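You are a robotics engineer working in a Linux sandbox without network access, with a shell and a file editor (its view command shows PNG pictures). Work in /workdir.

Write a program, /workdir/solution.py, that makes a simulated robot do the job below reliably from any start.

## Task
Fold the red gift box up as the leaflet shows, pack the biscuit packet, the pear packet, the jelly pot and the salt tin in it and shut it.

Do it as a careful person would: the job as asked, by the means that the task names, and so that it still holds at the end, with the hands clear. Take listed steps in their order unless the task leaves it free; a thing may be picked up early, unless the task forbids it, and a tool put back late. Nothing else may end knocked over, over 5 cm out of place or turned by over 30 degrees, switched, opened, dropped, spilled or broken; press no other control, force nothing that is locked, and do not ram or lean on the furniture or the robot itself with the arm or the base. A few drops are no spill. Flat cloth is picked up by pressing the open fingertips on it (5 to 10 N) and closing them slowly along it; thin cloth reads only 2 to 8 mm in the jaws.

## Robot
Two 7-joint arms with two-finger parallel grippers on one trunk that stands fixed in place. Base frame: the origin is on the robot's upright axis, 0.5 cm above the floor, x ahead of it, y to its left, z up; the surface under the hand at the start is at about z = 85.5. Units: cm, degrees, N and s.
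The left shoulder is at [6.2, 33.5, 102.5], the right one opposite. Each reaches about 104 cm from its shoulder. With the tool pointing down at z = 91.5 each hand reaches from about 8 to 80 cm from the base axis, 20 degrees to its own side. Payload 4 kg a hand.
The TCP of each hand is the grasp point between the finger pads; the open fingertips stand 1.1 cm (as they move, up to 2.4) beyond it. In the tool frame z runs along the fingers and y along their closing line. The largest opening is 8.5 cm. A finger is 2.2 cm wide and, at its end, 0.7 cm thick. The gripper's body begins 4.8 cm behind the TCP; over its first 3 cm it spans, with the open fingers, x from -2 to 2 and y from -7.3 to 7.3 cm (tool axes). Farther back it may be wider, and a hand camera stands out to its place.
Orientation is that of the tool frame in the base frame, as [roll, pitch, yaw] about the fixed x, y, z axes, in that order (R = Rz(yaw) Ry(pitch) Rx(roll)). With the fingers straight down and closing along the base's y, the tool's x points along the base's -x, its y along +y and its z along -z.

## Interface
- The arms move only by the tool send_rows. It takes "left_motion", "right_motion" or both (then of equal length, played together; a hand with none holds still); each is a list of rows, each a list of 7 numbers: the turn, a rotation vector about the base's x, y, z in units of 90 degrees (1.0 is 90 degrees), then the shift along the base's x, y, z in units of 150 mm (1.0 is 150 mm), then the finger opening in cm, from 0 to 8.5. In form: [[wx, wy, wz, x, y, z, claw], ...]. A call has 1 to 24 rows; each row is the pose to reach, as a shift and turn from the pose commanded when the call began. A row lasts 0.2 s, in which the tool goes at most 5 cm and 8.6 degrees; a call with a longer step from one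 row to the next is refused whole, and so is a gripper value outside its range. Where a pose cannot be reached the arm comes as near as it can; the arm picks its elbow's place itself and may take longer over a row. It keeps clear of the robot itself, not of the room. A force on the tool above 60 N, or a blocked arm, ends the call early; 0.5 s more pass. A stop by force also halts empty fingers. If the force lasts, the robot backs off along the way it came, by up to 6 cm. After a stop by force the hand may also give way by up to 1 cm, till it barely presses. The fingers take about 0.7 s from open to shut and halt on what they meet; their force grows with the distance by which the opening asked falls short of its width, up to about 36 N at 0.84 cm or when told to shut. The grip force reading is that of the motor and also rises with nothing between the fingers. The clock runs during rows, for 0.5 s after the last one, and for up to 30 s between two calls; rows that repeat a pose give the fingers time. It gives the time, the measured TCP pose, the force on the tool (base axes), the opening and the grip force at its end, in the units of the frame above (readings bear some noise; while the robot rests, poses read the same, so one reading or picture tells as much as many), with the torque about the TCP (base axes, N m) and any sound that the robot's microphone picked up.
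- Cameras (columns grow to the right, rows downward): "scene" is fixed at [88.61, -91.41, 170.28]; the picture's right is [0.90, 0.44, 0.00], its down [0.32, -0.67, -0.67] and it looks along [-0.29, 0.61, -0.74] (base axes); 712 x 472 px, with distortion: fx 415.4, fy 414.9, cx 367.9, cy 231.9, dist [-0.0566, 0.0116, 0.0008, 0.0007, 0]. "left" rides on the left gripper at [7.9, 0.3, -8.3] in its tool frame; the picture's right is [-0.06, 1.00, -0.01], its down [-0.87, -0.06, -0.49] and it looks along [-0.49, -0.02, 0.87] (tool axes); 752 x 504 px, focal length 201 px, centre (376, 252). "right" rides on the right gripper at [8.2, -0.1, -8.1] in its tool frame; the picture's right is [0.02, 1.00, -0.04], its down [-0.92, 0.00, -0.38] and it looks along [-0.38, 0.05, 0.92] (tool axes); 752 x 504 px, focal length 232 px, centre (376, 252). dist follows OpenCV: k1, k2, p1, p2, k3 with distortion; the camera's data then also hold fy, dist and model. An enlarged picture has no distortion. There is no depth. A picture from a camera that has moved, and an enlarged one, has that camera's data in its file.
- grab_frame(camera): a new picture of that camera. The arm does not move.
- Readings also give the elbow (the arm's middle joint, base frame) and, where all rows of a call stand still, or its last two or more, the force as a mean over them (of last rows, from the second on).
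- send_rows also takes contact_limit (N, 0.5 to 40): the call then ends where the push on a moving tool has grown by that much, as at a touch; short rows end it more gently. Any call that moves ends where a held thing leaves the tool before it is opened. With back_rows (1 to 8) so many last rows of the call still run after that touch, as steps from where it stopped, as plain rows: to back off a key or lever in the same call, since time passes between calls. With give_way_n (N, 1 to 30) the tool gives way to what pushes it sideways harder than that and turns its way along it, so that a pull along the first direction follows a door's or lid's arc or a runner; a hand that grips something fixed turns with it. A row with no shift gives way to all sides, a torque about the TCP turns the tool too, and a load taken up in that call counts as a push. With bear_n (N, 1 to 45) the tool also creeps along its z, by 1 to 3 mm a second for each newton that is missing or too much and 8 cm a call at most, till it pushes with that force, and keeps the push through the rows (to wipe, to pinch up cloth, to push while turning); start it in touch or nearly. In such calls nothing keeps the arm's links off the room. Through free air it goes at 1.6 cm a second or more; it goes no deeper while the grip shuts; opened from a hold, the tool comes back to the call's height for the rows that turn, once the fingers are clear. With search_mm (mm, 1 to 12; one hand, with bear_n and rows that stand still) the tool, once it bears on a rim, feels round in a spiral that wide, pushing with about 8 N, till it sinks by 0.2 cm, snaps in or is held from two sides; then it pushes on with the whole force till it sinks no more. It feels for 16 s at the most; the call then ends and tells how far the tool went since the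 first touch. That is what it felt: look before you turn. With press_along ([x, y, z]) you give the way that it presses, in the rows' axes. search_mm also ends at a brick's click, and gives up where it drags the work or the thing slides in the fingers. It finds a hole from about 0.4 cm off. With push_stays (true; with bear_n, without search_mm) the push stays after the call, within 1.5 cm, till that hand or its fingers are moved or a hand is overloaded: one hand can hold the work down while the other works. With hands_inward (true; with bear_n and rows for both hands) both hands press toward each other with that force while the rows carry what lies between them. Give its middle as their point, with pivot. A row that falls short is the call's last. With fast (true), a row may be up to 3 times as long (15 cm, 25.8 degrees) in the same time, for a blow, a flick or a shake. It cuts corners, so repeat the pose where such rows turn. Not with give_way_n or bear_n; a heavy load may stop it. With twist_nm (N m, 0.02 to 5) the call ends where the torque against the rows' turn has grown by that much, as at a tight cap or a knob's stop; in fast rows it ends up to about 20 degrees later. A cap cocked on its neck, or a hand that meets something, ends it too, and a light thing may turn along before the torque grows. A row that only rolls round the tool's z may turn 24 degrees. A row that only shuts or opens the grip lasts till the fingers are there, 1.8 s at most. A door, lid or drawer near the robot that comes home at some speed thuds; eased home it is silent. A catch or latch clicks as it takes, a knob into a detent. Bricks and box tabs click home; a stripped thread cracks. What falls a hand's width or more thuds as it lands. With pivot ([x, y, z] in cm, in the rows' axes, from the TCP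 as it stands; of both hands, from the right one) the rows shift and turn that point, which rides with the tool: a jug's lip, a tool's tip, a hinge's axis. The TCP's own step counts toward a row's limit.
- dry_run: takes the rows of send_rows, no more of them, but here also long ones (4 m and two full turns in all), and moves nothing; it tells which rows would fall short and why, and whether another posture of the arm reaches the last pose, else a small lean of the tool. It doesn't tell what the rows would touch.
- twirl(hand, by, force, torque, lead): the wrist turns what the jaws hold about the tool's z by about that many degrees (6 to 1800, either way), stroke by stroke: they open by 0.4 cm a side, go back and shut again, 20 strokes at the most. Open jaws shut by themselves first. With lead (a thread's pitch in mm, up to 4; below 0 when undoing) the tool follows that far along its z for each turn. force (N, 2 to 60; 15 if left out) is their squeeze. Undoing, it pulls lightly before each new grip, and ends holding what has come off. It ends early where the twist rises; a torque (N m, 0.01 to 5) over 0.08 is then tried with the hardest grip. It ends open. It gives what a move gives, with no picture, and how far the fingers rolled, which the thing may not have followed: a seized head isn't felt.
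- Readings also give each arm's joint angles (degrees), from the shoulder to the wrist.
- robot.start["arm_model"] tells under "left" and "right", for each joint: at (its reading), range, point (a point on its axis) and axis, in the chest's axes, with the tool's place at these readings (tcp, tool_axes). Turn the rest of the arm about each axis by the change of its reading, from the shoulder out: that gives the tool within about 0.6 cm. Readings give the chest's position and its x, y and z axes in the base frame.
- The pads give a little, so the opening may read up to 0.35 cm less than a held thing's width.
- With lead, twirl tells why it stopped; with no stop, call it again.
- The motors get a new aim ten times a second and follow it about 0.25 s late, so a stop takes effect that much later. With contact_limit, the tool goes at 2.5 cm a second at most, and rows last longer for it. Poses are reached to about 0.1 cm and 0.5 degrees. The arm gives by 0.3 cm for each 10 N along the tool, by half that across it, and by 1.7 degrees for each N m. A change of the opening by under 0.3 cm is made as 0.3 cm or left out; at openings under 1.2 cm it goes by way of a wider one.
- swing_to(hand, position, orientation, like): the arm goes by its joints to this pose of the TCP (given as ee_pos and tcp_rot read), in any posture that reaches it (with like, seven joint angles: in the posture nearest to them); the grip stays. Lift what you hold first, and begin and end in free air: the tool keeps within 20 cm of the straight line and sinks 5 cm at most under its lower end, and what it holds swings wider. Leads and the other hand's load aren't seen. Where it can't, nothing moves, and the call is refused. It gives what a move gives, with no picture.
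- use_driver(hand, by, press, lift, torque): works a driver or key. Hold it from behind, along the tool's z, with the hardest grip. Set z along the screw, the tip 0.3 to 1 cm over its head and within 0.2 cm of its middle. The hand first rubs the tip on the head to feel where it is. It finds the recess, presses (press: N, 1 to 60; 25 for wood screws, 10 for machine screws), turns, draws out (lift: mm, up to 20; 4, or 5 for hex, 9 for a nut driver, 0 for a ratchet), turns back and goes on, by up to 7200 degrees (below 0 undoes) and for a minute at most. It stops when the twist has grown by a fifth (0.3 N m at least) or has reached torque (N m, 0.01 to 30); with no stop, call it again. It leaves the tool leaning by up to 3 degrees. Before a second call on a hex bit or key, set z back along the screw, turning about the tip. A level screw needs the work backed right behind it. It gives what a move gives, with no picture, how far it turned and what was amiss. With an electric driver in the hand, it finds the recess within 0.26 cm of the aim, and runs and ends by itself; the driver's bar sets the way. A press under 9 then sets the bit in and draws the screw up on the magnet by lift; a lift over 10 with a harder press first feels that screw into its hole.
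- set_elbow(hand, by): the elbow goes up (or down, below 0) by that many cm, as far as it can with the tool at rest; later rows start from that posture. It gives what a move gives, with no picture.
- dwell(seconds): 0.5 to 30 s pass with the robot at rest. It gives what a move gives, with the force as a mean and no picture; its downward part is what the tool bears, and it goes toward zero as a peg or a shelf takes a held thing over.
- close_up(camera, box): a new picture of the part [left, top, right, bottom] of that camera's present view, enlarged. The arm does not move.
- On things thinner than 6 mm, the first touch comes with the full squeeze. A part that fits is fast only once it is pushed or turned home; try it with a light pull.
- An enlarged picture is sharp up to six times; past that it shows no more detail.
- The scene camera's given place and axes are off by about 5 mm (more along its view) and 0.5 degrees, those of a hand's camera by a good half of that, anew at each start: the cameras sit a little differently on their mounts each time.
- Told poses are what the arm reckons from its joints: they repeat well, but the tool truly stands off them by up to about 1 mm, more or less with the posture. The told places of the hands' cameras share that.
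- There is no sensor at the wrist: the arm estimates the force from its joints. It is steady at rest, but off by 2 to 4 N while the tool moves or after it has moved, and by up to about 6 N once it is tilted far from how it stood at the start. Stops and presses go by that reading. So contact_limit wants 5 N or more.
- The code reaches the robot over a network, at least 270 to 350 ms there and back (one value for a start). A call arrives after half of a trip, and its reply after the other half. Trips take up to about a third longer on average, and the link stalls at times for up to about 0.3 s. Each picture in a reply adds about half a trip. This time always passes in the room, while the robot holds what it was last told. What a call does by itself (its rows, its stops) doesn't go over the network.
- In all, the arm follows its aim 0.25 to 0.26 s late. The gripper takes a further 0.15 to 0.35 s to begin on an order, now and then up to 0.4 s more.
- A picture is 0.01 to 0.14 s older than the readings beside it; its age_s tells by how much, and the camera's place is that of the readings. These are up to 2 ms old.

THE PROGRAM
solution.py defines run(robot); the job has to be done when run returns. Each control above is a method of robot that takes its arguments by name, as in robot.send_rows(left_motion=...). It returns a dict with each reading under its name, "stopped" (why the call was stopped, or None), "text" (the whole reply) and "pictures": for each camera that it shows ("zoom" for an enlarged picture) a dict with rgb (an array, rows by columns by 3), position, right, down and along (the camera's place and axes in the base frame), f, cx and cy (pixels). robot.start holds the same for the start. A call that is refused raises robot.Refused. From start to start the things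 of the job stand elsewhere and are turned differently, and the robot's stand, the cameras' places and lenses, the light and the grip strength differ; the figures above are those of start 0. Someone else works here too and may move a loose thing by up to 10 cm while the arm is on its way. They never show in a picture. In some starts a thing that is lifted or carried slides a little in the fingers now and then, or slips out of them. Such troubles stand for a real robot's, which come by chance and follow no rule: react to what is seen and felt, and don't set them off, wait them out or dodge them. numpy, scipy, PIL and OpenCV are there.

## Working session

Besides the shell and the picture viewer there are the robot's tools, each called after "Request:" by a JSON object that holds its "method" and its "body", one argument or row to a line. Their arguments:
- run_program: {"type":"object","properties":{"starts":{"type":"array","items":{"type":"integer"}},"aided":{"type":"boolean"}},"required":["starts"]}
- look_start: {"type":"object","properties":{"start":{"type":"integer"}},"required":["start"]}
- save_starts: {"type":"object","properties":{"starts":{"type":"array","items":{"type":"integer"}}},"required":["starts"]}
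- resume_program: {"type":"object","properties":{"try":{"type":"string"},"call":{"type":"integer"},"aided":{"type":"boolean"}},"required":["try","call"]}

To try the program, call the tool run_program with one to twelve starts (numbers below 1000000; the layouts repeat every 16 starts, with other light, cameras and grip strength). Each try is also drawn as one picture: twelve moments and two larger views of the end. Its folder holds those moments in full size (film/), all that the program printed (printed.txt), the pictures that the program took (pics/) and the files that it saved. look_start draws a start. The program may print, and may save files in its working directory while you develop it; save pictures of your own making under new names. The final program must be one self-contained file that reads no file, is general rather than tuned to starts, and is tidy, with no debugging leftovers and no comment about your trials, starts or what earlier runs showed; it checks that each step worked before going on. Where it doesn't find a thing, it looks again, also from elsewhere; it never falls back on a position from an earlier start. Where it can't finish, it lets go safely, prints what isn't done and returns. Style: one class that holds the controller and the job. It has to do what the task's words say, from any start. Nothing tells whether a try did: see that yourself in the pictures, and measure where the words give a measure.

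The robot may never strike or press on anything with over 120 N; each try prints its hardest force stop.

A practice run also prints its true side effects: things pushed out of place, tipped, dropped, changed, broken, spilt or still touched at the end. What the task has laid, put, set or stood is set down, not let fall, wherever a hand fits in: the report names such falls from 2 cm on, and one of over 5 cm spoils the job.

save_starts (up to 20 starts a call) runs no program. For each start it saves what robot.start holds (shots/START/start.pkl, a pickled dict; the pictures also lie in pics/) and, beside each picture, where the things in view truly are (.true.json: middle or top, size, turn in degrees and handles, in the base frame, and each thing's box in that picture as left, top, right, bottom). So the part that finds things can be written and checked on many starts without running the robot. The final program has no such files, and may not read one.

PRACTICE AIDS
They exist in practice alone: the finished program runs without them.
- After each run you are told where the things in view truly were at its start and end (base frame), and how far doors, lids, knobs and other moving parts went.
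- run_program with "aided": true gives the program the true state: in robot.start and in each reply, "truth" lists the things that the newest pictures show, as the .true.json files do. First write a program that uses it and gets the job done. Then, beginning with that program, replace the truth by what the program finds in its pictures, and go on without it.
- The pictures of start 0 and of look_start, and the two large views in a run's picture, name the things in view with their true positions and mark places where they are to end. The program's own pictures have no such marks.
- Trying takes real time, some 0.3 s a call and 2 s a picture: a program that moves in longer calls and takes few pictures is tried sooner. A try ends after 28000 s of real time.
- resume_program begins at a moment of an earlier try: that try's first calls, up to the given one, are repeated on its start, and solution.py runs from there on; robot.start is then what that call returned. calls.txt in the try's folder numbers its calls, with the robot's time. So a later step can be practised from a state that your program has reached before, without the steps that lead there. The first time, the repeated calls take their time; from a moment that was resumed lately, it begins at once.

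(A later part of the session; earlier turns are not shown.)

```bash
cd /workdir; cat src/5_pack* src/6_shut* src/9_tail*; cat dev/dbg.py; cat res
```

```text
    # Seeing the things

    def read_labels(self, view, height):
        """Find the things by their labels: pale printed patches in a coloured border, taken to lie at this height."""
        camera, candidates = self.camera(view), []
        pale = cv2.resize(view["rgb"].min(axis=2), None, fx=2, fy=2)

        def colours(points):
            pixels = project(camera, points)
            return np.column_stack([sample(view["rgb"][..., k], pixels) for k in range(3)]) + 8

        for level in range(24, 245, 8):
            for contour in cv2.findContours(np.uint8(pale > level), cv2.RETR_LIST, cv2.CHAIN_APPROX_NONE)[0]:
                if len(contour) < 80 or -cv2.contourArea(contour, True) < 0.92 * cv2.contourArea(cv2.convexHull(contour)):
                    continue
                outline = on_plane(camera, contour[::3, 0] / 2 - 0.25, height)
                m = cv2.moments(cv2.convexHull(np.float32(outline[:, :2])))
                if not 3 < m["m00"] < 30:
                    continue
                top = np.array([m["m10"] / m["m00"], m["m01"] / m["m00"], height])
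                (across, along), ways = np.linalg.eigh(np.array([[m["mu20"], m["mu11"]], [m["mu11"], m["mu02"]]]) / m["m00"])
                outward = unit(outline - top)
                border, paper = colours(outline + 0.35 * outward), np.median(colours(outline - 0.25 * outward), axis=0)
                ink = min(colours(top + share * (outline - top))[:, 1].min() for share in (0.15, 0.3, 0.45))
                tint = np.log(border / paper)
                contrast = -np.median(tint, axis=0).min()
                tint -= tint.mean(axis=1, keepdims=True)
                for name, kind in KINDS.items():
                    slim, length = (1, 5.55 * along ** 0.5) if kind.slim == 1 else (0.71 * kind.slim, 4.24 * along ** 0.5)
                    if (abs(np.log((across / along) ** 0.5 / slim)) < 0.2 and contrast > 0.25 and ink < 0.92 * paper[1]
                            and np.mean(tint @ kind.tint > 0.06) > 0.8 and unit(np.median(tint, axis=0)) @ kind.tint > 0.8):
                        off_middle = abs(level + 8 - (paper.min() + np.median(border.min(axis=1))) / 2)
                        candidates.append((off_middle, name, Thing(top, azimuth(ways[:, 1]), length)))
        return {name: thing for _, name, thing in sorted(candidates, key=lambda entry: -entry[0])}

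    def sight_things(self, spot):
        """Look down on a spot from two places, and note the things that both pictures agree on."""
        height, sights, fixed = self.table + 4, [], []
        near_box = np.linalg.norm(spot[:2] - self.box[:2]) < 26
        yaw = azimuth(spot - SHOULDER["left"])
        for s in (-1, 1):
            place = np.r_[spot[:2], self.table + (27 if near_box else 19)] - 7 * heading(yaw) + 5 * s * heading(yaw + 90)
            self.hop("left", relaxed("left", (place, tool(yaw, 8, yaw + 180), 0.0)))
            view = self.snap("left")
            sights.append((self.camera(view)[0], self.read_labels(view, height)))
        (eye, first), (other_eye, second) = sights
        for name in first.keys() & second.keys():
            ray, other_ray = first[name].top - eye, second[name].top - other_eye
            scale, other_scale = np.linalg.lstsq(np.c_[ray, -other_ray], other_eye - eye, rcond=None)[0]
            top, other_top = eye + scale * ray, other_eye + other_scale * other_ray
            if np.linalg.norm(top - other_top) < 0.4 and 1.8 < top[2] - self.table < 9:
                self.things[name] = Thing((top + other_top) / 2, first[name].yaw, first[name].length * scale)
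                fixed.append(name)
        return fixed

    def find_thing(self, name):
        spots = [self.things[name].top] * 2 if name in self.things else [thing.top for thing in self.things.values()]
        spots += [self.point([0, v, 0]) for v in (16, 0)] + [np.array([x, y, 0.0]) for y in (10, 30, 50) for x in (42, 60)]
        self.require(any(name in self.sight_things(spot) for spot in spots), f"the {name} isn't to be seen")

    def obstacles(self, but):
        """Points on the box's edges and round the other things."""
        points = [self.edges[name][0] @ turn.T + shift for name, (turn, shift) in self.assemble(self.box, self.folds).items()]
        ring = np.array([heading(a) for a in range(0, 360, 9)])
        for name, (top, yaw, length) in self.things.items():
            slim = KINDS[name].slim
            shape = ring if slim == 1 else ring / np.abs(ring).max(axis=1, keepdims=True) * [1, slim, 0]
            if name != but:
                points += [top - depth * UP + length / 2 * shape @ rotation(UP, yaw).T for depth in (0, 1)]
        return np.vstack(points)

    def in_hand(self, name):
        """Where the held thing's label is in the tool frame, going by its size in the picture; None if unseen."""
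        view, (position, axes, _) = self.snap("left"), self.measured("left")
        seen = self.read_labels(view, position[2] - 0.5).get(name)
        if seen:
            eye = self.camera(view)[0]
            return axes.T @ (eye + (seen.top - eye) * self.things[name].length / seen.length - position)

    # Packing

    def best_grasp(self, name):
        """The open pose round the thing that leaves the most room to its neighbours."""
        kind, (top, thing_yaw, length) = KINDS[name], self.things[name]
        width, others, choices = kind.slim * length, self.obstacles(name), []
        turns, offsets = (range(0, 360, 10), [0]) if kind.slim == 1 else ((0, 180), np.arange(-2, 1.6, 0.5))
        for turn, offset, spare in itertools.product(turns, offsets, (2.0, 1.2, 0.7)):
            yaw = thing_yaw + turn
            axes = tool(yaw, kind.lean, yaw + 180)
            tip = top + (offset + 0.7 * sin(kind.lean)) * heading(yaw) + (0.7 + PAD * sin(kind.lean) - kind.height) * UP
            pose = tip - tip_length(width) * axes[:, 2], axes, width + spare
            merit = 5 * min(clearance(pose, others), spare / 2) - strain("left", pose)
            choices.append((merit - 0.5 * abs(offset) - abs(wrapped(yaw - self.box[2])) / 120, pose))
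        return max(choices, key=lambda choice: choice[0])[1]

    def squeeze(self, width, force=5.0):
        """Shut the left jaws in their smallest steps till they hold gently."""
        for gap in np.arange(width + 0.1, width - 1.2, -0.31):
            self.grip("left", gap)
            if self.reply["left_gripper_force"] > force / 2:
                return True
        return False

    def unmoved(self, name, tolerance):
        """Look at the thing once more; notes its place and tells whether it lies as it did."""
        known = self.things[name]
        seen = self.read_labels(self.snap("left"), known.top[2]).get(name)
        if not seen:
            return False
        self.things[name] = seen._replace(length=known.length)
        turn = 0 if KINDS[name].slim == 1 else wrapped(2 * (seen.yaw - known.yaw)) / 2
        return np.linalg.norm(seen.top - known.top) < tolerance and abs(turn) < 8

    def pick(self, name):
        self.hop("left", shifted(self.best_grasp(name), 7 * UP))
        if not self.unmoved(name, 1.0):
            return False
        pose = self.best_grasp(name)
        self.travel("left", shifted(pose, 7 * UP), shifted(pose, 3.5 * UP))
        if (self.unmoved(name, 0.5) and self.move("left", pose, step=0.4, contact_limit=6) and self.unmoved(name, 0.6)
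                and self.squeeze(KINDS[name].slim * self.things[name].length)):
            self.held = name
            return True
        self.grip("left", pose[2])
        self.move("left", shifted(pose, 7 * UP))
        return False

    def carry(self, *poses):
        """Move the held thing; False if it has slipped out."""
        arrived = self.move("left", *poses, step=1.8)
        if self.reply["left_gripper_force"] < 2 and not self.squeeze(self.aim["left"][2] - 0.41):
            self.held = None
            return False
        self.require(arrived, f"the way of the {self.held} is blocked")
        return True

    def set_down(self, pose):
        """Lower the held thing to the pose, or till it touches, and open just clear of it."""
        self.move("left", opened(pose, self.aim["left"][2]), step=0.3, contact_limit=6)
        self.grip("left", self.gap("left") + 0.8)
        self.held = None

    def put(self, name):
        """Carry the thing into the box and set it down; False unless it is then seen in its place."""
        kind, thing, grasp = KINDS[name], self.things[name], self.aim["left"]
        held = self.in_hand(name)
        v = kind.side * (6.45 - kind.slim * thing.length / 2) if kind.side else self.lane()[0]
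        level = turned(grasp, thing.top, UP, self.box[2] - azimuth(grasp[1][:, 0]))

        def at(u, v, z):
            return opened(shifted(level, self.point([u, v, z + CARD + kind.height]) - thing.top), self.aim["left"][2])

        entry, outside = min(kind.u, 0.4), np.clip(self.local(thing.top)[1], v, 19)
        if not self.carry(shifted(grasp, (at(0, 0, 8)[0] - grasp[0]) * UP), at(-3, outside, 8), at(-2.5, v, 8), at(entry, v, 8)):
            return False
        now = self.in_hand(name)
        if held is not None and now is not None:
            level = shifted(level, -level[1] @ (now - held))
        self.look("right")
        if not self.carry(at(entry, v, 7), at(kind.u, v, 3)):
            return False
        self.set_down(at(kind.u, v, 0))
        self.move("left", at(kind.u, v, 3), at(entry, v, 8), step=1.5)
        self.things[name] = Thing(self.point([kind.u, v, CARD + kind.height]), self.box[2], thing.length)
        return self.unmoved(name, 1.5)

    def lane(self):
        """The middle (v) and width of the room between the packets once they lie at the sides."""
        left, right = (kind.side * (8.4 - kind.slim * self.things[name].length) for name, kind in KINDS.items() if kind.side)
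        return (left + right) / 2, left - right

    def spread_packets(self):
        """Open the fingers between the packets to shove them to the sides, where the hand doesn't fit."""
        v, width = self.lane()

        def at(u, v, z, gap=0.0):
            return self.at([u, v, z], tool(0, 15, 180), gap)

        self.travel("left", at(0.6, v, 9))
        self.move("left", at(0.6, v, 4))
        if self.move("left", at(0.6, v, 0.8), step=0.4, contact_limit=6):
            self.move("left", *[at(0.6, v, 0.8, gap) for gap in np.linspace(0, width - 2 * FINGER, 8) for _ in range(2)])
            self.grip("left", 3)
        self.move("left", at(0.6, v, 9, 3))

    def make_room(self):
        """Slide the box away from the things, to where both hands reach it for packing and shutting."""
        def needs(box):
            return [("left", self.at([u, v, z], tool(0, lean, 180), box=box))
                    for u, v, lean in ((0.4, 4, 20), (0.4, -4.3, 20), (-2.2, 0, 10)) for z in (1, 9)] + [
                    ("right", self.at([14, 0, 24], tool(0, 20, -120), box=box)),
                    ("right", self.at([8.5, 0, 12], tool(0, 20, -90), box=box))]

        def crowding(box):
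            spans = [np.linalg.norm((thing.top - self.point([u, 10, 0], box))[:2])
                     for thing in self.things.values() for u in (-6, 2, 10)]
            return max(0, 16 - min(spans)) ** 2 + 0.3 * self.toward_leaflet(box) ** 0.5

        self.find_thing(next(iter(KINDS)))
        for name in KINDS:
            if name not in self.things:
                self.find_thing(name)
        self.slide("right", needs, crowding)
        self.let_go("right")
        self.park("right")
        self.look("right")

    def pack(self, name):
        for _ in range(6):
            if self.pick(name) and self.put(name):
                break
            self.move("left", shifted(self.aim["left"], 6 * UP))
            self.find_thing(name)
        else:
            self.require(False, f"the {name} doesn't come to lie in the box")
        if KINDS[name].side < 0:
            self.spread_packets()
        self.travel("left", *[self.at([-3, v, 10], tool(0, 15, 180), 3) for v in (self.local(self.aim["left"][0])[1], 19)])

    # Shutting the lid

    def lid_place(self, lid, radius=LID, tuck=0.0, tuck_radius=0.0, off=0.1):
        """A place on the outer face of the lid or its flap; the lid's angle counts from upright."""
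        return LID_HINGE + rotation(-V, lid) @ [0, 0, radius] + rotation(-V, lid + tuck) @ [off, 0, tuck_radius]

    def lower_lid(self):
        """Push the lid over from behind, so that it comes to rest half shut."""
        def at(place):
            return relaxed("right", self.at(place, tool(0, 20, -120), corner=(-PAD, 0)))

        self.travel("right", at([-2, -10, 24]), at([14, 0, 24]))
        self.move("right", at([14, 0, 14.5]))
        self.move("right", *[at(self.lid_place(a, 10)) for a in range(-22, 84, 15)], step=0.7)
        self.wait()
        self.move("right", *[at(self.lid_place(a, 10)) for a in (65, 50, 35, 20)], at([6, 0, 19]), step=1.0)
        self.folds["lid"] = 51.0

    def lid_tool(self):
        """The left tool's axes for work on the lid, in the box frame."""
        return self.axes.T @ relaxed("left", self.at([-3, 0, 16], tool(0, 20, 120)))[1]

    def tuck_in(self, deeper):
        """One right finger backs the box while a left one curls the flap in behind the front wall."""
        def at(lid, tuck, radius=3.0, off=0.1 - deeper):
            return self.at(self.lid_place(lid, LID, tuck, radius, off), self.lid_tool(), corner=(PAD, 0))

        stops = [self.at([u, 0, z], tool(0, 20, -90)) for u, z in ((8.7, 14), (8.7, 3), (7.5, 3))]
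        self.travel("right", stops[0])
        self.move("right", *stops, step=1.5)
        self.travel("left", at(50, 62, off=5))
        self.move("left", *[at(*angles) for angles in ((50, 62), (54, 70), (58, 80), (59, 95), (60, 109), (66, 109),
                                                       (71, 109), (72, 100), (72, 90))], step=0.5)
        self.move("left", at(72, 90, 3, 1.5), at(72, 90, -6, 1.5), step=1.5)
        self.move("right", *stops[1::-1], step=2.0)
        self.folds.update(lid=76.0, tuck=95.0)

    def press_lid(self):
        def at(lid):
            return self.at(self.lid_place(lid, 11), self.lid_tool(), corner=(-PAD, 0))

        self.travel("left", at(50))
        self.move("left", *[at(a) for a in (70, 78, 84, 88, 90, 92)], step=0.5)
        self.wait()
        self.move("left", at(50), step=1.5)
        self.folds.update(lid=91.0, tuck=88.0)

    def lid_angle(self):
        self.park("right")
        self.park("left")
        self.look("left right", "lid")
        return self.folds["lid"]

    def shut(self):
        self.lid_angle()
        for deeper in (0, 0.3, 0.6, 0.3):
            if self.folds["lid"] < 40:
                self.lower_lid()
                if self.lid_angle() < 40:
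                    continue
            self.tuck_in(deeper)
            if self.lid_angle() > 68:
                self.press_lid()
                if self.lid_angle() > 86:
                    return
        self.require(False, "the lid doesn't stay shut")

    # The job

    def give_up(self):
        """Set down what is held and take both hands off."""
        with contextlib.suppress(self.robot.Refused):
            if self.held:
                self.set_down(shifted(self.aim["left"], (self.table - fingertip(self.aim["left"])[2]) * UP))
            for hand in SIDE:
                self.let_go(hand, max(2.5, self.aim[hand][2]))

    def run(self):
        steps = {"find the box": self.survey, "fold its walls": self.fold_walls, "crease its lid": self.crease_lid,
                 "make room for packing": self.make_room,
                 **{f"pack the {name}": functools.partial(self.pack, name) for name in KINDS},
                 "shut the box": self.shut}
        try:
            for what, step in steps.items():
                step()
                self.done.append(what)
        except (RuntimeError, self.robot.Refused) as trouble:
            self.give_up()
            print(f"Stopped: {trouble}. Not done: {', '.join(what for what in steps if what not in self.done)}.")
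        else:
            print("The box is folded, packed and shut.")


def run(robot):
    GiftBoxJob(robot).run()

# ---- practice harness ----
import pickle, sys, traceback
SH={'front wall':'front','back wall':'back','lid':'lid','tuck flap':'tuck'}
for _s in ('left','right'):
    SH.update({f'{_s} front ear':f'{_s} front ear',f'{_s} back ear':f'{_s} back ear',f'{_s} outer wall':f'{_s} wall',f'{_s} wall top':f'{_s} rim',f'{_s} inner wall':f'{_s} lining',f'{_s} lid wing':f'{_s} wing'})
AB={'front':'FW','back':'BW','lid':'LID','tuck':'TF'}
for _s in ('left','right'):
    AB.update({f'{_s} {k}':_s[0].upper()+v for k,v in (('front ear','FE'),('back ear','BE'),('wall','O'),('rim','T'),('lining','I'),('wing','W'))})
class Spy:
    def __init__(s,robot,job): s.r=robot; s.j=job; s.start=robot.start; s.Refused=robot.Refused; s.n=0
    def __getattr__(s,k):
        def f(**kw):
            r=getattr(s.r,k)(**kw); s.n+=1; s.j.spy(k,kw,r); return r
        return f
class Dbg(GiftBoxJob):
    TRUTH=False; SCENE=True
    def __init__(s,robot):
        s.lf=open('log.txt','w',buffering=1); s.tf={}; s.tb=None; s.ti={}; s.recs=[]; s.shown={}; s.raw=[]
        super().__init__(Spy(robot,s)); s.absorb(robot.start)
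    def log(s,*a): print(*a,file=s.lf)
    def absorb(s,r):
        s.fresh={SH.get(t['name'][13:],t['name']) for t in r.get('truth',[])}
        for t in r.get('truth',[]):
            if t['name']=='red gift box': s.tb=np.array([*t['centre'][:2],wrapped(t['yaw']+90),t['centre'][2],t['tilt']])
            elif t['name'][13:] in SH: s.tf[SH[t['name'][13:]]]=t['now']
            elif t['name'] in ('biscuit packet','pear packet','jelly pot','salt tin'): s.ti[t['name']]=t
    def spy(s,k,kw,r):
        s.absorb(r)
        st=[f.name for f in traceback.extract_stack() if f.name not in ('f','spy','run','<module>','<lambda>','<listcomp>','move','fold_until','snap','go','fold_walls','fold_side','crease_lid','_run_code','_run_module_as_main','fn','<genexpr>','pack','shut')][-2:]
        o=f"{s.robot.n} {'/'.join(st)}"
        for h in SIDE:
            if (f'{h}_motion' in kw or kw.get('hand')==h) and s.box is not None:
                old,s.reply=s.reply,r
                o+=f" {h[0]}{s.local(fingertip(s.measured(h))).round(1).tolist()} F{s.force(h).round().astype(int).tolist()} g{s.gap(h)}"+(f"/{r[h+'_gripper_force']}" if s.gap(h)>1 and r[h+'_gripper_force']>1 else '')+f" D{stretch(h,s.measured(h)):.0f} J{np.round(r[h+'_joint angles']).astype(int).tolist()}"
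                s.reply=old
        for n,a in s.tf.items():
            if abs(a-s.shown.get(n,0))>1.5: o+=f' {AB[n]}={a:.0f}'; s.shown[n]=a
        if s.tb is not None and s.box is not None:
            d=np.r_[s.local(np.r_[s.tb[:2],0])[:2],s.tb[2]-s.box[2]]
            if max(abs(d)/[0.2,0.2,1.2])>1 or s.tb[4]>1: o+=f' box{d.round(1).tolist()}t{s.tb[4]:.0f}'
        for n,t in s.ti.items():
            c=np.r_[t['centre'],t['tilt']/10,t['yaw']/15]
            if n in s.shown and s.box is not None and np.abs(c-s.shown[n]).max()>0.15: o+=f" {n[:4]}{s.local(c[:3]).round(1).tolist()}y{wrapped(2*(t['yaw']-s.box[2]))/2:.0f}t{t['tilt']}"; s.shown[n]=c
            s.shown.setdefault(n,c)
        if r.get('stopped'): o+=f" !STOP {r['stopped'][:70]}"
        for l in r['text'].split('\n'):
            if k in('send_rows','dwell') and not l.startswith(('left_','right_','clock','chest')) and 'joints allow' not in l and 'stopped' not in l: o+=' !'+(l if len(l)<130 else l[:25]+'..'+l[-100:])
        s.log(o.replace(', ',','))
        if r.get('pictures') and k=='grab_frame':
            p=dict(r['pictures'][kw['camera']]); p['rgb']=cv2.imencode('.png',np.asarray(p['rgb'],np.uint8))[1]; s.raw.append((kw['camera'],p))
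    def state(s): return pickle.loads(pickle.dumps({'things':{k:tuple(v) for k,v in s.things.items()},**{k:getattr(s,k) for k in ('aim','unloaded','clicks','mount','table','box','blank','folds','done','held','locked')}}))
    def rec(s,kind,state,**kw):
        s.recs.append(dict(kind=kind,n=s.robot.n,state=state,raw=s.raw,tb=s.tb,tf=dict(s.tf),fresh=set(s.fresh),ti=dict(s.ti),**kw)); s.raw=[]
    def err(s):
        return None if s.tb is None else np.r_[s.local(np.r_[s.tb[:2],0])[:2],s.tb[2]-s.box[2]].round(2).tolist()
    def survey(s):
        super().survey(); s.rec('survey',s.state())
        s.log('SURVEY',s.box.round(1),s.err(),'dz',None if s.tb is None else round(s.table-s.tb[3]+0.1,2),{k:v.round(2).tolist() for k,v in s.mount.items() if k!='scene'})
    def locate(s,views,doubtful):
        st=s.state(); super().locate(views,doubtful); s.rec('locate',st,doubtful=doubtful,after=s.state())
        fresh=s.fresh
        if s.SCENE and s.tb is not None: s.robot.grab_frame(camera='scene'); s.raw=[]; s.fresh|=fresh
        s.log('LOOK',s.err(),'moved',(s.box-st['box']).round(1).tolist(),[(AB[n],round(s.folds[n]),s.tf.get(n) if n in s.fresh else None) for n in doubtful])
        if s.TRUTH and s.tb is not None:
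            if max(abs(np.array(s.err()))/[0.2,0.2,1.2])>1: s.box=s.tb[:3].copy()
            s.folds.update({n:s.tf[n] for n in doubtful if n in s.tf})
    def terr(s,n,t):
        q=s.ti.get(n)
        return f"{n[:4]}{s.local(t.top).round(1).tolist()}" if not q else f"{n[:4]}{(t.top-np.r_[q['centre'][:2],q['foot_top_z'][1]]).round(2).tolist()}L{t.length-q['size'][0]:.2f}"+(f"y{wrapped(2*(t.yaw-q['yaw']))/2:.0f}" if KINDS[n].slim<1 else '')
    def sight_things(s,spot):
        r=super().sight_things(spot); s.rec('sight',s.state()); s.log('SIGHT',*[s.terr(n,s.things[n]) for n in r]); return r
    def unmoved(s,n,tol):
        r=super().unmoved(n,tol); s.rec('unmoved',s.state(),name=n); s.log('UNMOVED',r,s.terr(n,s.things[n])); return r
    def in_hand(s,n):
        r=super().in_hand(n); s.rec('hand',s.state(),name=n); s.log('INHAND',None if r is None else np.round(r,2)); return r
    def fit(s,views,loose,cameras=()):
        r=super().fit(views,loose,cameras)
        if cameras: s.log('FIT',[int(x) for x in r])
        return r
    def give_up(s):
        s.log(traceback.format_exc()); s.rec('fail',s.state()); super().give_up()
    def go(s,fn):
        try: fn()
        except Exception as e: s.log(traceback.format_exc()); print('FAILED',repr(e))
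        s.rec('end',s.state()); pickle.dump(s.recs,open('recs.pkl','wb'))
def run(robot):
    j=Dbg(robot); j.go(j.run)
#!/usr/bin/env python3
# usage: ./res RUNDIR N 'code using j'   -> builds solution.py that resumes with the state recorded at call N
import sys,pickle,base64,subprocess
sys.path.insert(0,'/workdir/dev')
import ov
recs=ov.load(sys.argv[1]); n=int(sys.argv[2])
r=[r for r in recs if r['n']==n]
if not r: sys.exit(str([(r['n'],r['kind']) for r in recs if abs(r['n']-n)<25]))
r=r[-1]; st=dict(r.get('after',r['state'])); st['things']={k:tuple(v) for k,v in st['things'].items()}
body='\n'.join('        '+l for l in sys.argv[3].split('\n'))
open('/workdir/dev/_res.py','w').write(f'''
def run(robot):
    import base64
    j=Dbg(robot); j.robot.n={n}
    for k,v in pickle.loads(base64.b64decode({base64.b64encode(pickle.dumps(st))!r})).items(): setattr(j,k,v)
    j.things={{k:Thing(*v) for k,v in j.things.items()}}
    def fn():
{body}
    j.go(fn)
''')
subprocess.run(['/workdir/build','dev/_res.py'])
```

```bash
cd /workdir; grep -n "raise_back\|Traceback" runs/054_start46/log.txt | head -3; grep -n "raise_side" runs/054_start46/log.txt | head -2; J=1 W=230 ./lg 054_start46 100 175
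```

```text
79:71 raise_back/travel r[10.2,-9.9,7.2] F[0,0,-1] g6.0 D71 J[-12,60,15,30,-14,112,-3]
80:72 raise_back r[8.4,-9.9,2.5] F[-1,1,-1] g6.0 D68 J[-10,56,15,45,-13,101,-1]
81:73 raise_back/grip r[8.2,-9.8,2.0] F[0,2,-1] g0.19 D68 J[-10,56,15,45,-13,100,-1]
129:117 raise_side/ease r[4.4,-9.9,1.6] F[2,-2,8] g0.19 D29 J[20,23,32,136,1,-18,-19] BW=90
130:118 raise_side/travel l[-0.3,21.9,12.7] F[1,-2,1] g0.0 D70 J[14,58,-40,38,2,71,94]
100 square_front/travel l[-10.0,5.1,8.6] F[-1,-1,2] g0.0 D65 J[55,44,-2,58,7,58,-34]
101 square_front l[-8.6,4.9,4.1] F[-3,-1,2] g0.0 D64 J[54,47,-2,59,6,54,-34]
102 square_front l[-7.6,5.1,4.0] F[-10,2,4] g0.0 D65 J[54,49,-2,55,6,57,-33] FW=79 box[0.4,0.1,-0.8]t0
103 square_front l[-9.1,5.0,9.6] F[-2,-2,1] g0.0 D66 J[55,45,-2,54,6,62,-34] FW=87 box[0.4,0.1,-0.8]t1
104 push_wing_back/travel l[1.1,13.4,11.7] F[-1,-2,2] g0.0 D64 J[29,46,-22,58,3,45,23] box[0.4,0.1,-0.8]t1
105 push_wing_back l[8.4,12.5,11.7] F[-2,3,0] g0.0 D69 J[31,56,-22,41,4,49,26] LW=-37 box[0.4,0.1,-0.8]t1
107 push_wing_back l[3.1,13.5,11.7] F[-1,-2,1] g0.0 D66 J[29,49,-22,52,3,48,23] LW=-18 box[0.4,0.1,-0.8]t1
108 travel l[-0.1,19.0,10.0] F[1,-2,3] g0.0 D64 J[12,53,-30,58,-20,52,7] box[0.4,0.1,-0.8]t1
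109 sweep_ear/travel l[5.7,18.1,8.7] F[-1,0,1] g0.0 D68 J[15,60,-30,46,-19,54,9] box[0.4,0.1,-0.8]t1
110 sweep_ear l[9.4,14.3,5.1] F[3,12,18] g0.0 D70 J[20,67,-28,37,-18,52,8] LBE=-22 box[0.4,0.1,-0.8]t0
111 sweep_ear/crease l[2.0,11.6,4.4] F[-3,11,12] g0.0 D65 J[43,51,5,56,-21,46,-76] LBE=75 box[0.4,0.1,-0.8]t0
112 sweep_ear/crease l[3.1,6.4,3.3] F[0,-2,1] g0.0 D70 J[52,60,14,38,-15,58,-90] RFE=87 RBE=86 LBE=95 box[1.0,0.0,-4.8]t0
114 sweep_ear/crease l[3.6,13.6,9.3] F[-2,-1,1] g0.0 D67 J[29,52,-12,50,-19,52,-37] LFE=70 LBE=44 box[0.7,0.2,-3.8]t1
LOOK [0.05, -0.0, -0.29] moved [0.7, -0.1, -3.5] [('LBE', 90, 44.1)]
117 raise_side/ease r[4.4,-9.9,1.6] F[2,-2,8] g0.19 D29 J[20,23,32,136,1,-18,-19] BW=90
118 raise_side/travel l[-0.3,21.9,12.7] F[1,-2,1] g0.0 D70 J[14,58,-40,38,2,71,94]
119 raise_side/travel l[-0.4,21.9,12.7] F[0,-2,1] g0.0 D70 J[17,56,-24,38,-13,71,99]
120 raise_side r[4.2,-10.4,1.1] F[-2,-2,0] g0.19 D27 J[-10,23,11,140,24,-30,-37] RO=0 BW=43 RBE=70 box[1.0,0.6,-9.3]t0
121 raise_side/press r[4.1,-10.4,1.1] F[-2,-1,11] g0.19 D26 J[-10,24,12,141,23,-34,-35] box[1.1,0.6,-9.3]t0
122 raise_side l[-0.4,21.2,5.0] F[-2,-1,0] g0.0 D69 J[19,61,-23,40,-12,68,100] box[1.1,0.6,-9.3]t0
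123 raise_side/crease l[-0.4,9.0,9.5] F[-1,-2,2] g0.0 D69 J[28,58,-24,41,-12,62,92] box[1.1,0.6,-9.3]t0
125 raise_side/crease l[-0.4,18.4,16.2] F[-1,-2,2] g0.0 D70 J[20,54,-25,37,-12,71,96] box[1.1,0.6,-9.3]t0
126 raise_side/ease r[4.1,-10.4,1.1] F[-2,0,6] g0.19 D27 J[-10,24,11,140,23,-32,-36] box[1.1,0.6,-9.3]t0
127 raise_side r[4.2,-9.8,1.7] F[0,-3,0] g0.24 D29 J[19,23,30,137,-2,-19,-16] RBE=84 box[-0.1,0.4,-2.3]t2
128 raise_side/press r[4.0,-9.8,1.2] F[1,-1,11] g0.24 D28 J[18,24,29,138,-1,-21,-17] box[-0.3,0.4,-3.3]t0
129 slacken_back/press r[4.0,-9.8,1.2] F[1,-1,8] g0.24 D29 J[18,24,29,138,-1,-21,-17] box[-0.3,0.4,-3.3]t0
130 slacken_back/ease r[4.0,-9.8,1.2] F[0,-1,2] g0.24 D29 J[18,24,30,138,-2,-20,-17] box[-0.3,0.4,-3.3]t0
131 raise_side/slacken_back r[4.1,-9.9,1.3] F[-1,1,-1] g0.24 D31 J[16,22,28,134,0,-12,-17] box[-0.1,0.4,-3.3]t4
132 slacken_back/press r[4.1,-9.9,1.2] F[-2,0,6] g0.24 D30 J[16,22,28,135,0,-14,-17] RFE=88 box[-0.2,0.4,-3.3]t3
133 roll_side/travel l[1.2,22.4,7.8] F[-1,-2,1] g4.25 D67 J[29,51,-2,50,-22,57,11] box[-0.1,0.4,-3.3]t3
134 roll_side l[1.3,12.9,7.3] F[-1,1,1] g4.25 D67 J[30,55,-8,48,-26,55,11] box[-0.1,0.4,-3.3]t3
135 roll_side l[1.3,8.5,5.0] F[-1,-2,1] g4.25 D67 J[34,57,-7,48,-26,52,9] box[-0.1,0.4,-3.3]t3
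136 roll_side l[0.9,8.1,2.6] F[-1,-2,1] g4.25 D71 J[56,61,17,34,-7,64,-21] RFE=90 box[-0.2,0.4,-3.3]t3
137 roll_side l[1.0,8.5,2.2] F[-1,-4,2] g3.43 D70 J[56,61,17,36,-7,62,-21] box[-0.2,0.4,-3.3]t3
138 roll_side l[0.9,8.9,2.2] F[-1,-2,1] g2.64 D70 J[56,60,17,37,-7,62,-20] box[-0.2,0.4,-3.3]t3
139 roll_side l[1.0,9.3,2.1] F[-1,-2,1] g1.85 D70 J[55,60,17,38,-7,61,-20] box[-0.2,0.4,-3.3]t3
140 roll_side l[0.9,9.7,2.2] F[0,-4,1] g1.25 D70 J[55,60,17,38,-7,61,-20] box[-0.2,0.4,-3.3]t3
141 roll_side l[0.9,9.9,2.2] F[0,-2,2] g0.29 D70 J[55,60,16,38,-7,62,-19] box[-0.2,0.4,-3.3]t3
142 let_go/grip l[0.9,9.9,2.2] F[-1,-2,2] g2.47 D70 J[55,60,17,38,-7,62,-19] LFE=62 box[-0.2,0.4,-3.3]t3
143 roll_side/let_go l[-0.7,9.9,11.9] F[-2,-2,0] g2.47 D72 J[54,56,16,29,-6,75,-20] LFE=70 box[-0.2,0.4,-3.3]t3
144 raise_side/ease r[4.1,-9.8,1.2] F[-1,0,3] g0.24 D30 J[16,22,28,134,0,-12,-17] box[-0.2,0.4,-3.3]t3
145 raise_side/travel l[-0.3,21.9,12.7] F[1,-3,1] g0.0 D70 J[19,55,-17,38,-20,72,102] box[-0.2,0.4,-3.3]t3
146 raise_side r[4.0,-10.2,1.2] F[-1,-1,3] g0.19 D28 J[-20,22,-1,137,24,-23,-35] RFE=88 RBE=69 box[0.8,0.9,-9.3]t3
147 raise_side/press r[4.0,-10.2,1.2] F[-2,-1,10] g0.19 D28 J[-19,23,0,138,22,-26,-33] box[0.9,0.8,-9.3]t1
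148 raise_side l[-0.4,21.2,4.9] F[0,-3,2] g0.0 D69 J[20,60,-16,40,-19,69,102] box[0.9,0.8,-9.3]t1
149 raise_side/crease l[-0.4,9.0,9.4] F[-3,-1,3] g0.0 D69 J[30,57,-17,41,-18,63,94] box[1.0,0.8,-9.3]t1
151 raise_side/crease l[-0.4,18.5,16.2] F[-1,-2,0] g0.0 D70 J[22,53,-16,37,-20,72,99] box[1.0,0.8,-9.3]t1
152 raise_side/ease r[4.0,-10.2,1.2] F[-2,0,5] g0.19 D28 J[-20,22,-1,137,23,-24,-34] box[1.0,0.8,-9.3]t2
153 raise_side r[4.0,-10.0,1.2] F[0,-1,6] g0.24 D31 J[15,22,27,134,-1,-12,-17] RBE=85 box[-0.3,0.3,-2.3]t2
154 raise_side/press r[4.0,-9.9,1.2] F[-1,-2,14] g0.24 D30 J[16,22,28,135,-1,-14,-16] box[-0.3,0.3,-3.3]t1
155 slacken_back/press r[4.0,-9.9,1.2] F[0,-2,9] g0.24 D31 J[16,22,28,134,-1,-12,-16] box[-0.2,0.3,-3.3]t1
156 slacken_back/ease r[4.0,-9.9,1.2] F[0,-3,3] g0.24 D31 J[16,22,28,133,-1,-11,-16] box[-0.2,0.3,-3.3]t2
157 raise_side/slacken_back r[4.1,-9.9,1.3] F[0,-1,0] g0.24 D33 J[12,21,24,129,0,-3,-16] box[-0.1,0.4,-3.3]t6
158 slacken_back/press r[4.1,-9.8,1.3] F[-1,-1,7] g0.24 D33 J[12,21,24,130,0,-4,-16] box[-0.2,0.4,-3.3]t5
159 roll_side/travel l[1.3,22.5,7.8] F[-2,-1,1] g4.25 D67 J[31,51,4,50,-27,58,13] box[-0.2,0.4,-3.3]t5
160 roll_side l[1.4,13.0,7.2] F[-2,-2,1] g4.25 D67 J[33,54,0,48,-34,57,14] box[-0.2,0.4,-3.3]t5
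161 roll_side l[1.4,8.5,5.1] F[0,-3,2] g4.25 D68 J[37,56,0,48,-33,54,12] box[-0.2,0.4,-3.3]t5
162 roll_side l[1.0,8.1,2.7] F[-1,-2,2] g4.25 D71 J[58,62,24,35,-13,64,-18] box[-0.2,0.4,-2.3]t5
163 roll_side l[1.0,8.5,2.3] F[-1,-2,1] g3.43 D70 J[58,61,24,36,-13,63,-18] LFE=68 box[-0.2,0.4,-2.3]t5
164 roll_side l[1.0,8.9,2.2] F[-1,-3,2] g2.64 D70 J[57,61,24,37,-13,62,-18] box[-0.2,0.4,-2.3]t5
165 roll_side l[1.1,9.3,2.3] F[-1,-3,1] g1.75 D70 J[57,61,23,38,-13,62,-17] box[-0.2,0.4,-2.3]t5
166 roll_side l[1.0,9.7,2.2] F[-2,-4,0] g1.15 D70 J[57,60,23,38,-13,61,-17] box[-0.1,0.4,-2.3]t5
167 roll_side l[1.0,9.9,2.3] F[0,-3,2] g0.31 D70 J[57,60,23,39,-13,61,-17] box[-0.1,0.4,-2.3]t5
168 let_go/grip l[1.0,9.9,2.3] F[0,-3,2] g2.52 D70 J[57,60,23,39,-13,61,-17] LFE=57 box[-0.1,0.4,-2.3]t5
169 roll_side/let_go l[-0.6,9.9,12.0] F[0,-1,1] g2.52 D71 J[56,56,23,30,-12,74,-18] LFE=70 box[-0.1,0.4,-2.3]t5
170 raise_side/ease r[4.1,-9.8,1.3] F[-1,0,3] g0.19 D33 J[12,21,24,129,0,-2,-16] RBE=88 box[-0.8,-0.0,0.7]t5
171 raise_side/travel l[-0.3,21.9,12.7] F[0,-2,0] g0.0 D70 J[22,54,-10,38,-26,74,104] box[-1.0,-0.2,1.7]t5
172 raise_side r[4.1,-10.2,1.3] F[-2,-1,3] g0.19 D31 J[-38,22,-21,132,16,-10,-25] RBE=71 box[0.5,0.6,-7.3]t6
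173 raise_side/press r[4.1,-10.2,1.3] F[-3,-1,11] g0.19 D30 J[-37,22,-20,133,16,-13,-24] box[0.6,0.6,-8.3]t5
174 raise_side l[-0.3,21.2,4.8] F[0,-2,2] g0.0 D69 J[22,60,-10,40,-25,70,104] box[0.7,0.7,-8.3]t5
175 raise_side/crease l[-0.4,9.0,9.4] F[-2,-2,1] g0.0 D69 J[32,56,-9,41,-26,64,97] box[0.8,0.6,-8.3]t5
```

```bash
cd /workdir; J=1 W=230 ./lg 054_start46 45 100; ls runs/054_start46 runs/054_start46/pics | head -80
```

```text
45 raise_right_back_ear/pry r[8.3,-16.6,0.0] F[0,-7,5] g0.0 D56 J[-22,39,-2,81,2,60,86]
46 raise_right_back_ear/pry r[8.3,-16.6,0.0] F[1,-10,5] g0.0 D56 J[-22,39,-2,81,3,60,86]
47 raise_right_back_ear/pry r[8.3,-15.0,3.9] F[0,-6,4] g0.0 D57 J[-21,36,-3,77,2,66,85] RBE=43
48 raise_right_back_ear/crease r[8.3,-14.4,4.3] F[0,2,-1] g0.0 D57 J[-20,36,-3,77,2,66,84] RBE=53 !STOP stopped in row 3 (right hand): the force on the tool changed by as muc
49 raise_right_back_ear/crease r[8.2,-10.1,11.5] F[0,0,-2] g0.0 D61 J[-16,34,-4,67,2,79,80] RBE=49
LOOK [0.21, 0.07, -0.98] moved [-0.1, 0.1, 0.5] [('RBE', 48, 48.7)]
52 pry/travel r[8.2,-17.5,8.0] F[1,0,1] g0.0 D59 J[-24,34,-4,73,2,73,88] box[0.2,0.1,-1.0]t0
53 raise_right_back_ear/pry r[8.3,-16.0,0.0] F[-1,-1,3] g0.0 D56 J[-22,39,-4,80,3,61,86] box[0.2,0.1,-1.0]t0
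54 raise_right_back_ear/pry r[8.2,-15.3,0.0] F[0,-3,2] g0.0 D56 J[-22,39,-4,80,3,61,85] box[0.2,0.1,-1.0]t0
55 raise_right_back_ear/pry r[8.2,-14.7,0.0] F[-1,-1,3] g0.0 D56 J[-21,39,-4,80,3,61,85] RBE=53 box[0.2,0.1,-1.0]t0
56 raise_right_back_ear/pry r[8.2,-14.0,0.0] F[0,-2,3] g0.0 D56 J[-20,39,-4,80,3,61,84] RBE=61 box[0.2,0.1,-1.0]t0
57 raise_right_back_ear/pry r[8.2,-12.5,3.8] F[0,1,0] g0.0 D58 J[-19,37,-4,77,3,67,83] RBE=74
58 raise_right_back_ear/crease r[8.2,-7.1,2.3] F[1,-1,-2] g0.0 D58 J[-13,39,-4,76,3,66,77] RBE=151
60 raise_right_back_ear/crease r[8.2,-15.2,9.1] F[1,0,-1] g0.0 D60 J[-21,34,-3,72,2,75,86] RBE=89
LOOK [-0.0, 0.08, -0.63] moved [0.2, 0.0, -0.3] [('RBE', 89, 89.2)]
63 let_go/ease l[4.9,7.5,1.0] F[-1,-1,22] g0.0 D68 J[23,69,-33,44,-17,47,51]
64 let_go l[3.4,10.4,7.5] F[-1,-1,2] g0.0 D68 J[20,62,-32,45,-16,53,48] box[-0.2,0.1,0.4]t0
65 pin/travel l[-1.0,4.1,8.1] F[0,-1,2] g0.0 D71 J[36,62,-6,31,-31,71,-87] box[-0.2,0.1,0.4]t0
66 pin l[-1.0,4.1,1.2] F[-1,-1,2] g0.0 D69 J[35,65,-8,39,-32,63,-81] FW=79 box[-0.2,0.1,0.4]t0
LOOK [0.07, 0.05, 0.13] moved [-0.3, 0.2, 0.2] []
70 pin/press l[-0.8,4.1,0.9] F[2,-3,12] g0.0 D69 J[34,64,-9,42,-33,60,-79] FW=76
71 raise_back/travel r[10.2,-9.9,7.2] F[0,0,-1] g6.0 D71 J[-12,60,15,30,-14,112,-3]
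72 raise_back r[8.4,-9.9,2.5] F[-1,1,-1] g6.0 D68 J[-10,56,15,45,-13,101,-1]
73 raise_back/grip r[8.2,-9.8,2.0] F[0,2,-1] g0.19 D68 J[-10,56,15,45,-13,100,-1]
74 raise_back r[5.4,-9.7,2.9] F[-1,3,0] g0.19 D32 J[11,21,23,132,-7,-12,-7] BW=62
76 raise_back r[6.8,-9.9,2.8] F[-5,2,0] g0.19 D51 J[-1,30,18,94,-11,49,0] BW=30
77 raise_back/grip r[6.7,-9.8,3.3] F[-1,0,-2] g6.05 D51 J[-1,30,18,94,-11,48,0]
78 raise_back r[6.0,-9.9,8.4] F[-1,-1,-1] g6.05 D52 J[0,26,19,90,-9,56,-2]
LOOK [-0.01, -0.07, -0.22] moved [-0.1, 0.2, -0.7] [('BW', 29, 28.8)]
82 raise_back/travel r[8.7,-9.9,8.2] F[-2,-1,-1] g6.05 D68 J[-12,52,9,43,-9,104,-4]
83 raise_back/travel r[8.8,-9.9,7.9] F[-1,-1,0] g6.05 D68 J[-12,52,9,43,-8,103,-5]
84 raise_back r[7.1,-9.9,3.2] F[-2,1,0] g6.05 D65 J[-11,50,9,55,-8,93,-4]
85 raise_back/grip r[7.0,-9.9,2.6] F[-2,1,-1] g0.19 D65 J[-11,51,9,55,-8,93,-4]
86 let_go/ease l[-0.8,3.9,0.9] F[1,-3,9] g0.0 D69 J[35,64,-8,41,-33,61,-80]
87 raise_back/let_go l[-1.4,6.7,9.0] F[0,-2,0] g0.0 D70 J[33,59,-7,37,-32,70,-85]
88 park/travel l[-8.1,24.0,16.0] F[0,-1,1] g0.0 D60 J[26,30,-16,72,3,54,8]
89 raise_back r[4.2,-9.9,2.1] F[-2,-2,2] g0.19 D30 J[21,22,33,135,2,-15,-19] BW=89 box[0.2,0.0,-1.2]t0
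90 raise_back/press r[4.2,-9.9,2.0] F[-5,-3,25] g0.19 D28 J[21,24,33,138,0,-22,-19] BW=92 box[0.2,0.0,-1.2]t0
91 look RO=2 box[0.2,0.0,-1.2]t0
LOOK [0.06, 0.07, 0.21] moved [0.1, -0.1, -1.4] [('BW', 91, 91.8)]
93 sweep_ear/travel l[-12.1,13.5,9.3] F[-2,0,1] g0.0 D61 J[43,37,0,70,-12,57,-64]
94 sweep_ear l[-10.4,11.3,1.8] F[0,-1,2] g0.0 D60 J[45,44,-1,70,-13,49,-64]
95 sweep_ear/crease l[-3.0,6.5,3.0] F[1,1,1] g0.0 D69 J[47,57,1,41,-12,65,-68] FW=78 LFE=148
97 sweep_ear/crease l[-3.7,13.6,8.7] F[-1,-2,1] g0.0 D68 J[41,50,0,46,-12,68,-63] LFE=87
LOOK [0.13, -0.05, 0.22] moved [-0.0, 0.1, -0.0] [('LFE', 90, 87.3)]
100 square_front/travel l[-10.0,5.1,8.6] F[-1,-1,2] g0.0 D65 J[55,44,-2,58,7,58,-34]
runs/054_start46:
calls.txt
film
film.png
log.txt
pics
printed.txt
recs.pkl
solution.py

runs/054_start46/pics:
000_left.json
000_left.png
000_right.json
000_right.png
000_scene.json
000_scene.png
006_right.json
006_right.png
009_right.json
009_right.png
016_right.json
016_right.png
021_left.json
021_left.png
023_left.json
023_left.png
026_left.json
026_left.png
029_left.json
029_left.png
030_right.json
030_right.png
032_scene.json
032_scene.png
047_right.json
047_right.png
048_scene.json
048_scene.png
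056_right.json
056_right.png
057_scene.json
057_scene.png
066_right.json
066_right.png
067_scene.json
067_scene.png
079_right.json
079_right.png
080_scene.json
080_scene.png
086_left.json
086_left.png
087_right.json
087_right.png
088_scene.json
088_scene.png
100_left.json
100_left.png
101_right.json
101_right.png
102_scene.json
102_scene.png
113_left.json
113_left.png
115_scene.json
115_scene.png
122_left.json
122_left.png
123_scene.json
123_scene.png
142_left.json
142_left.png
143_scene.json
143_scene.png
```

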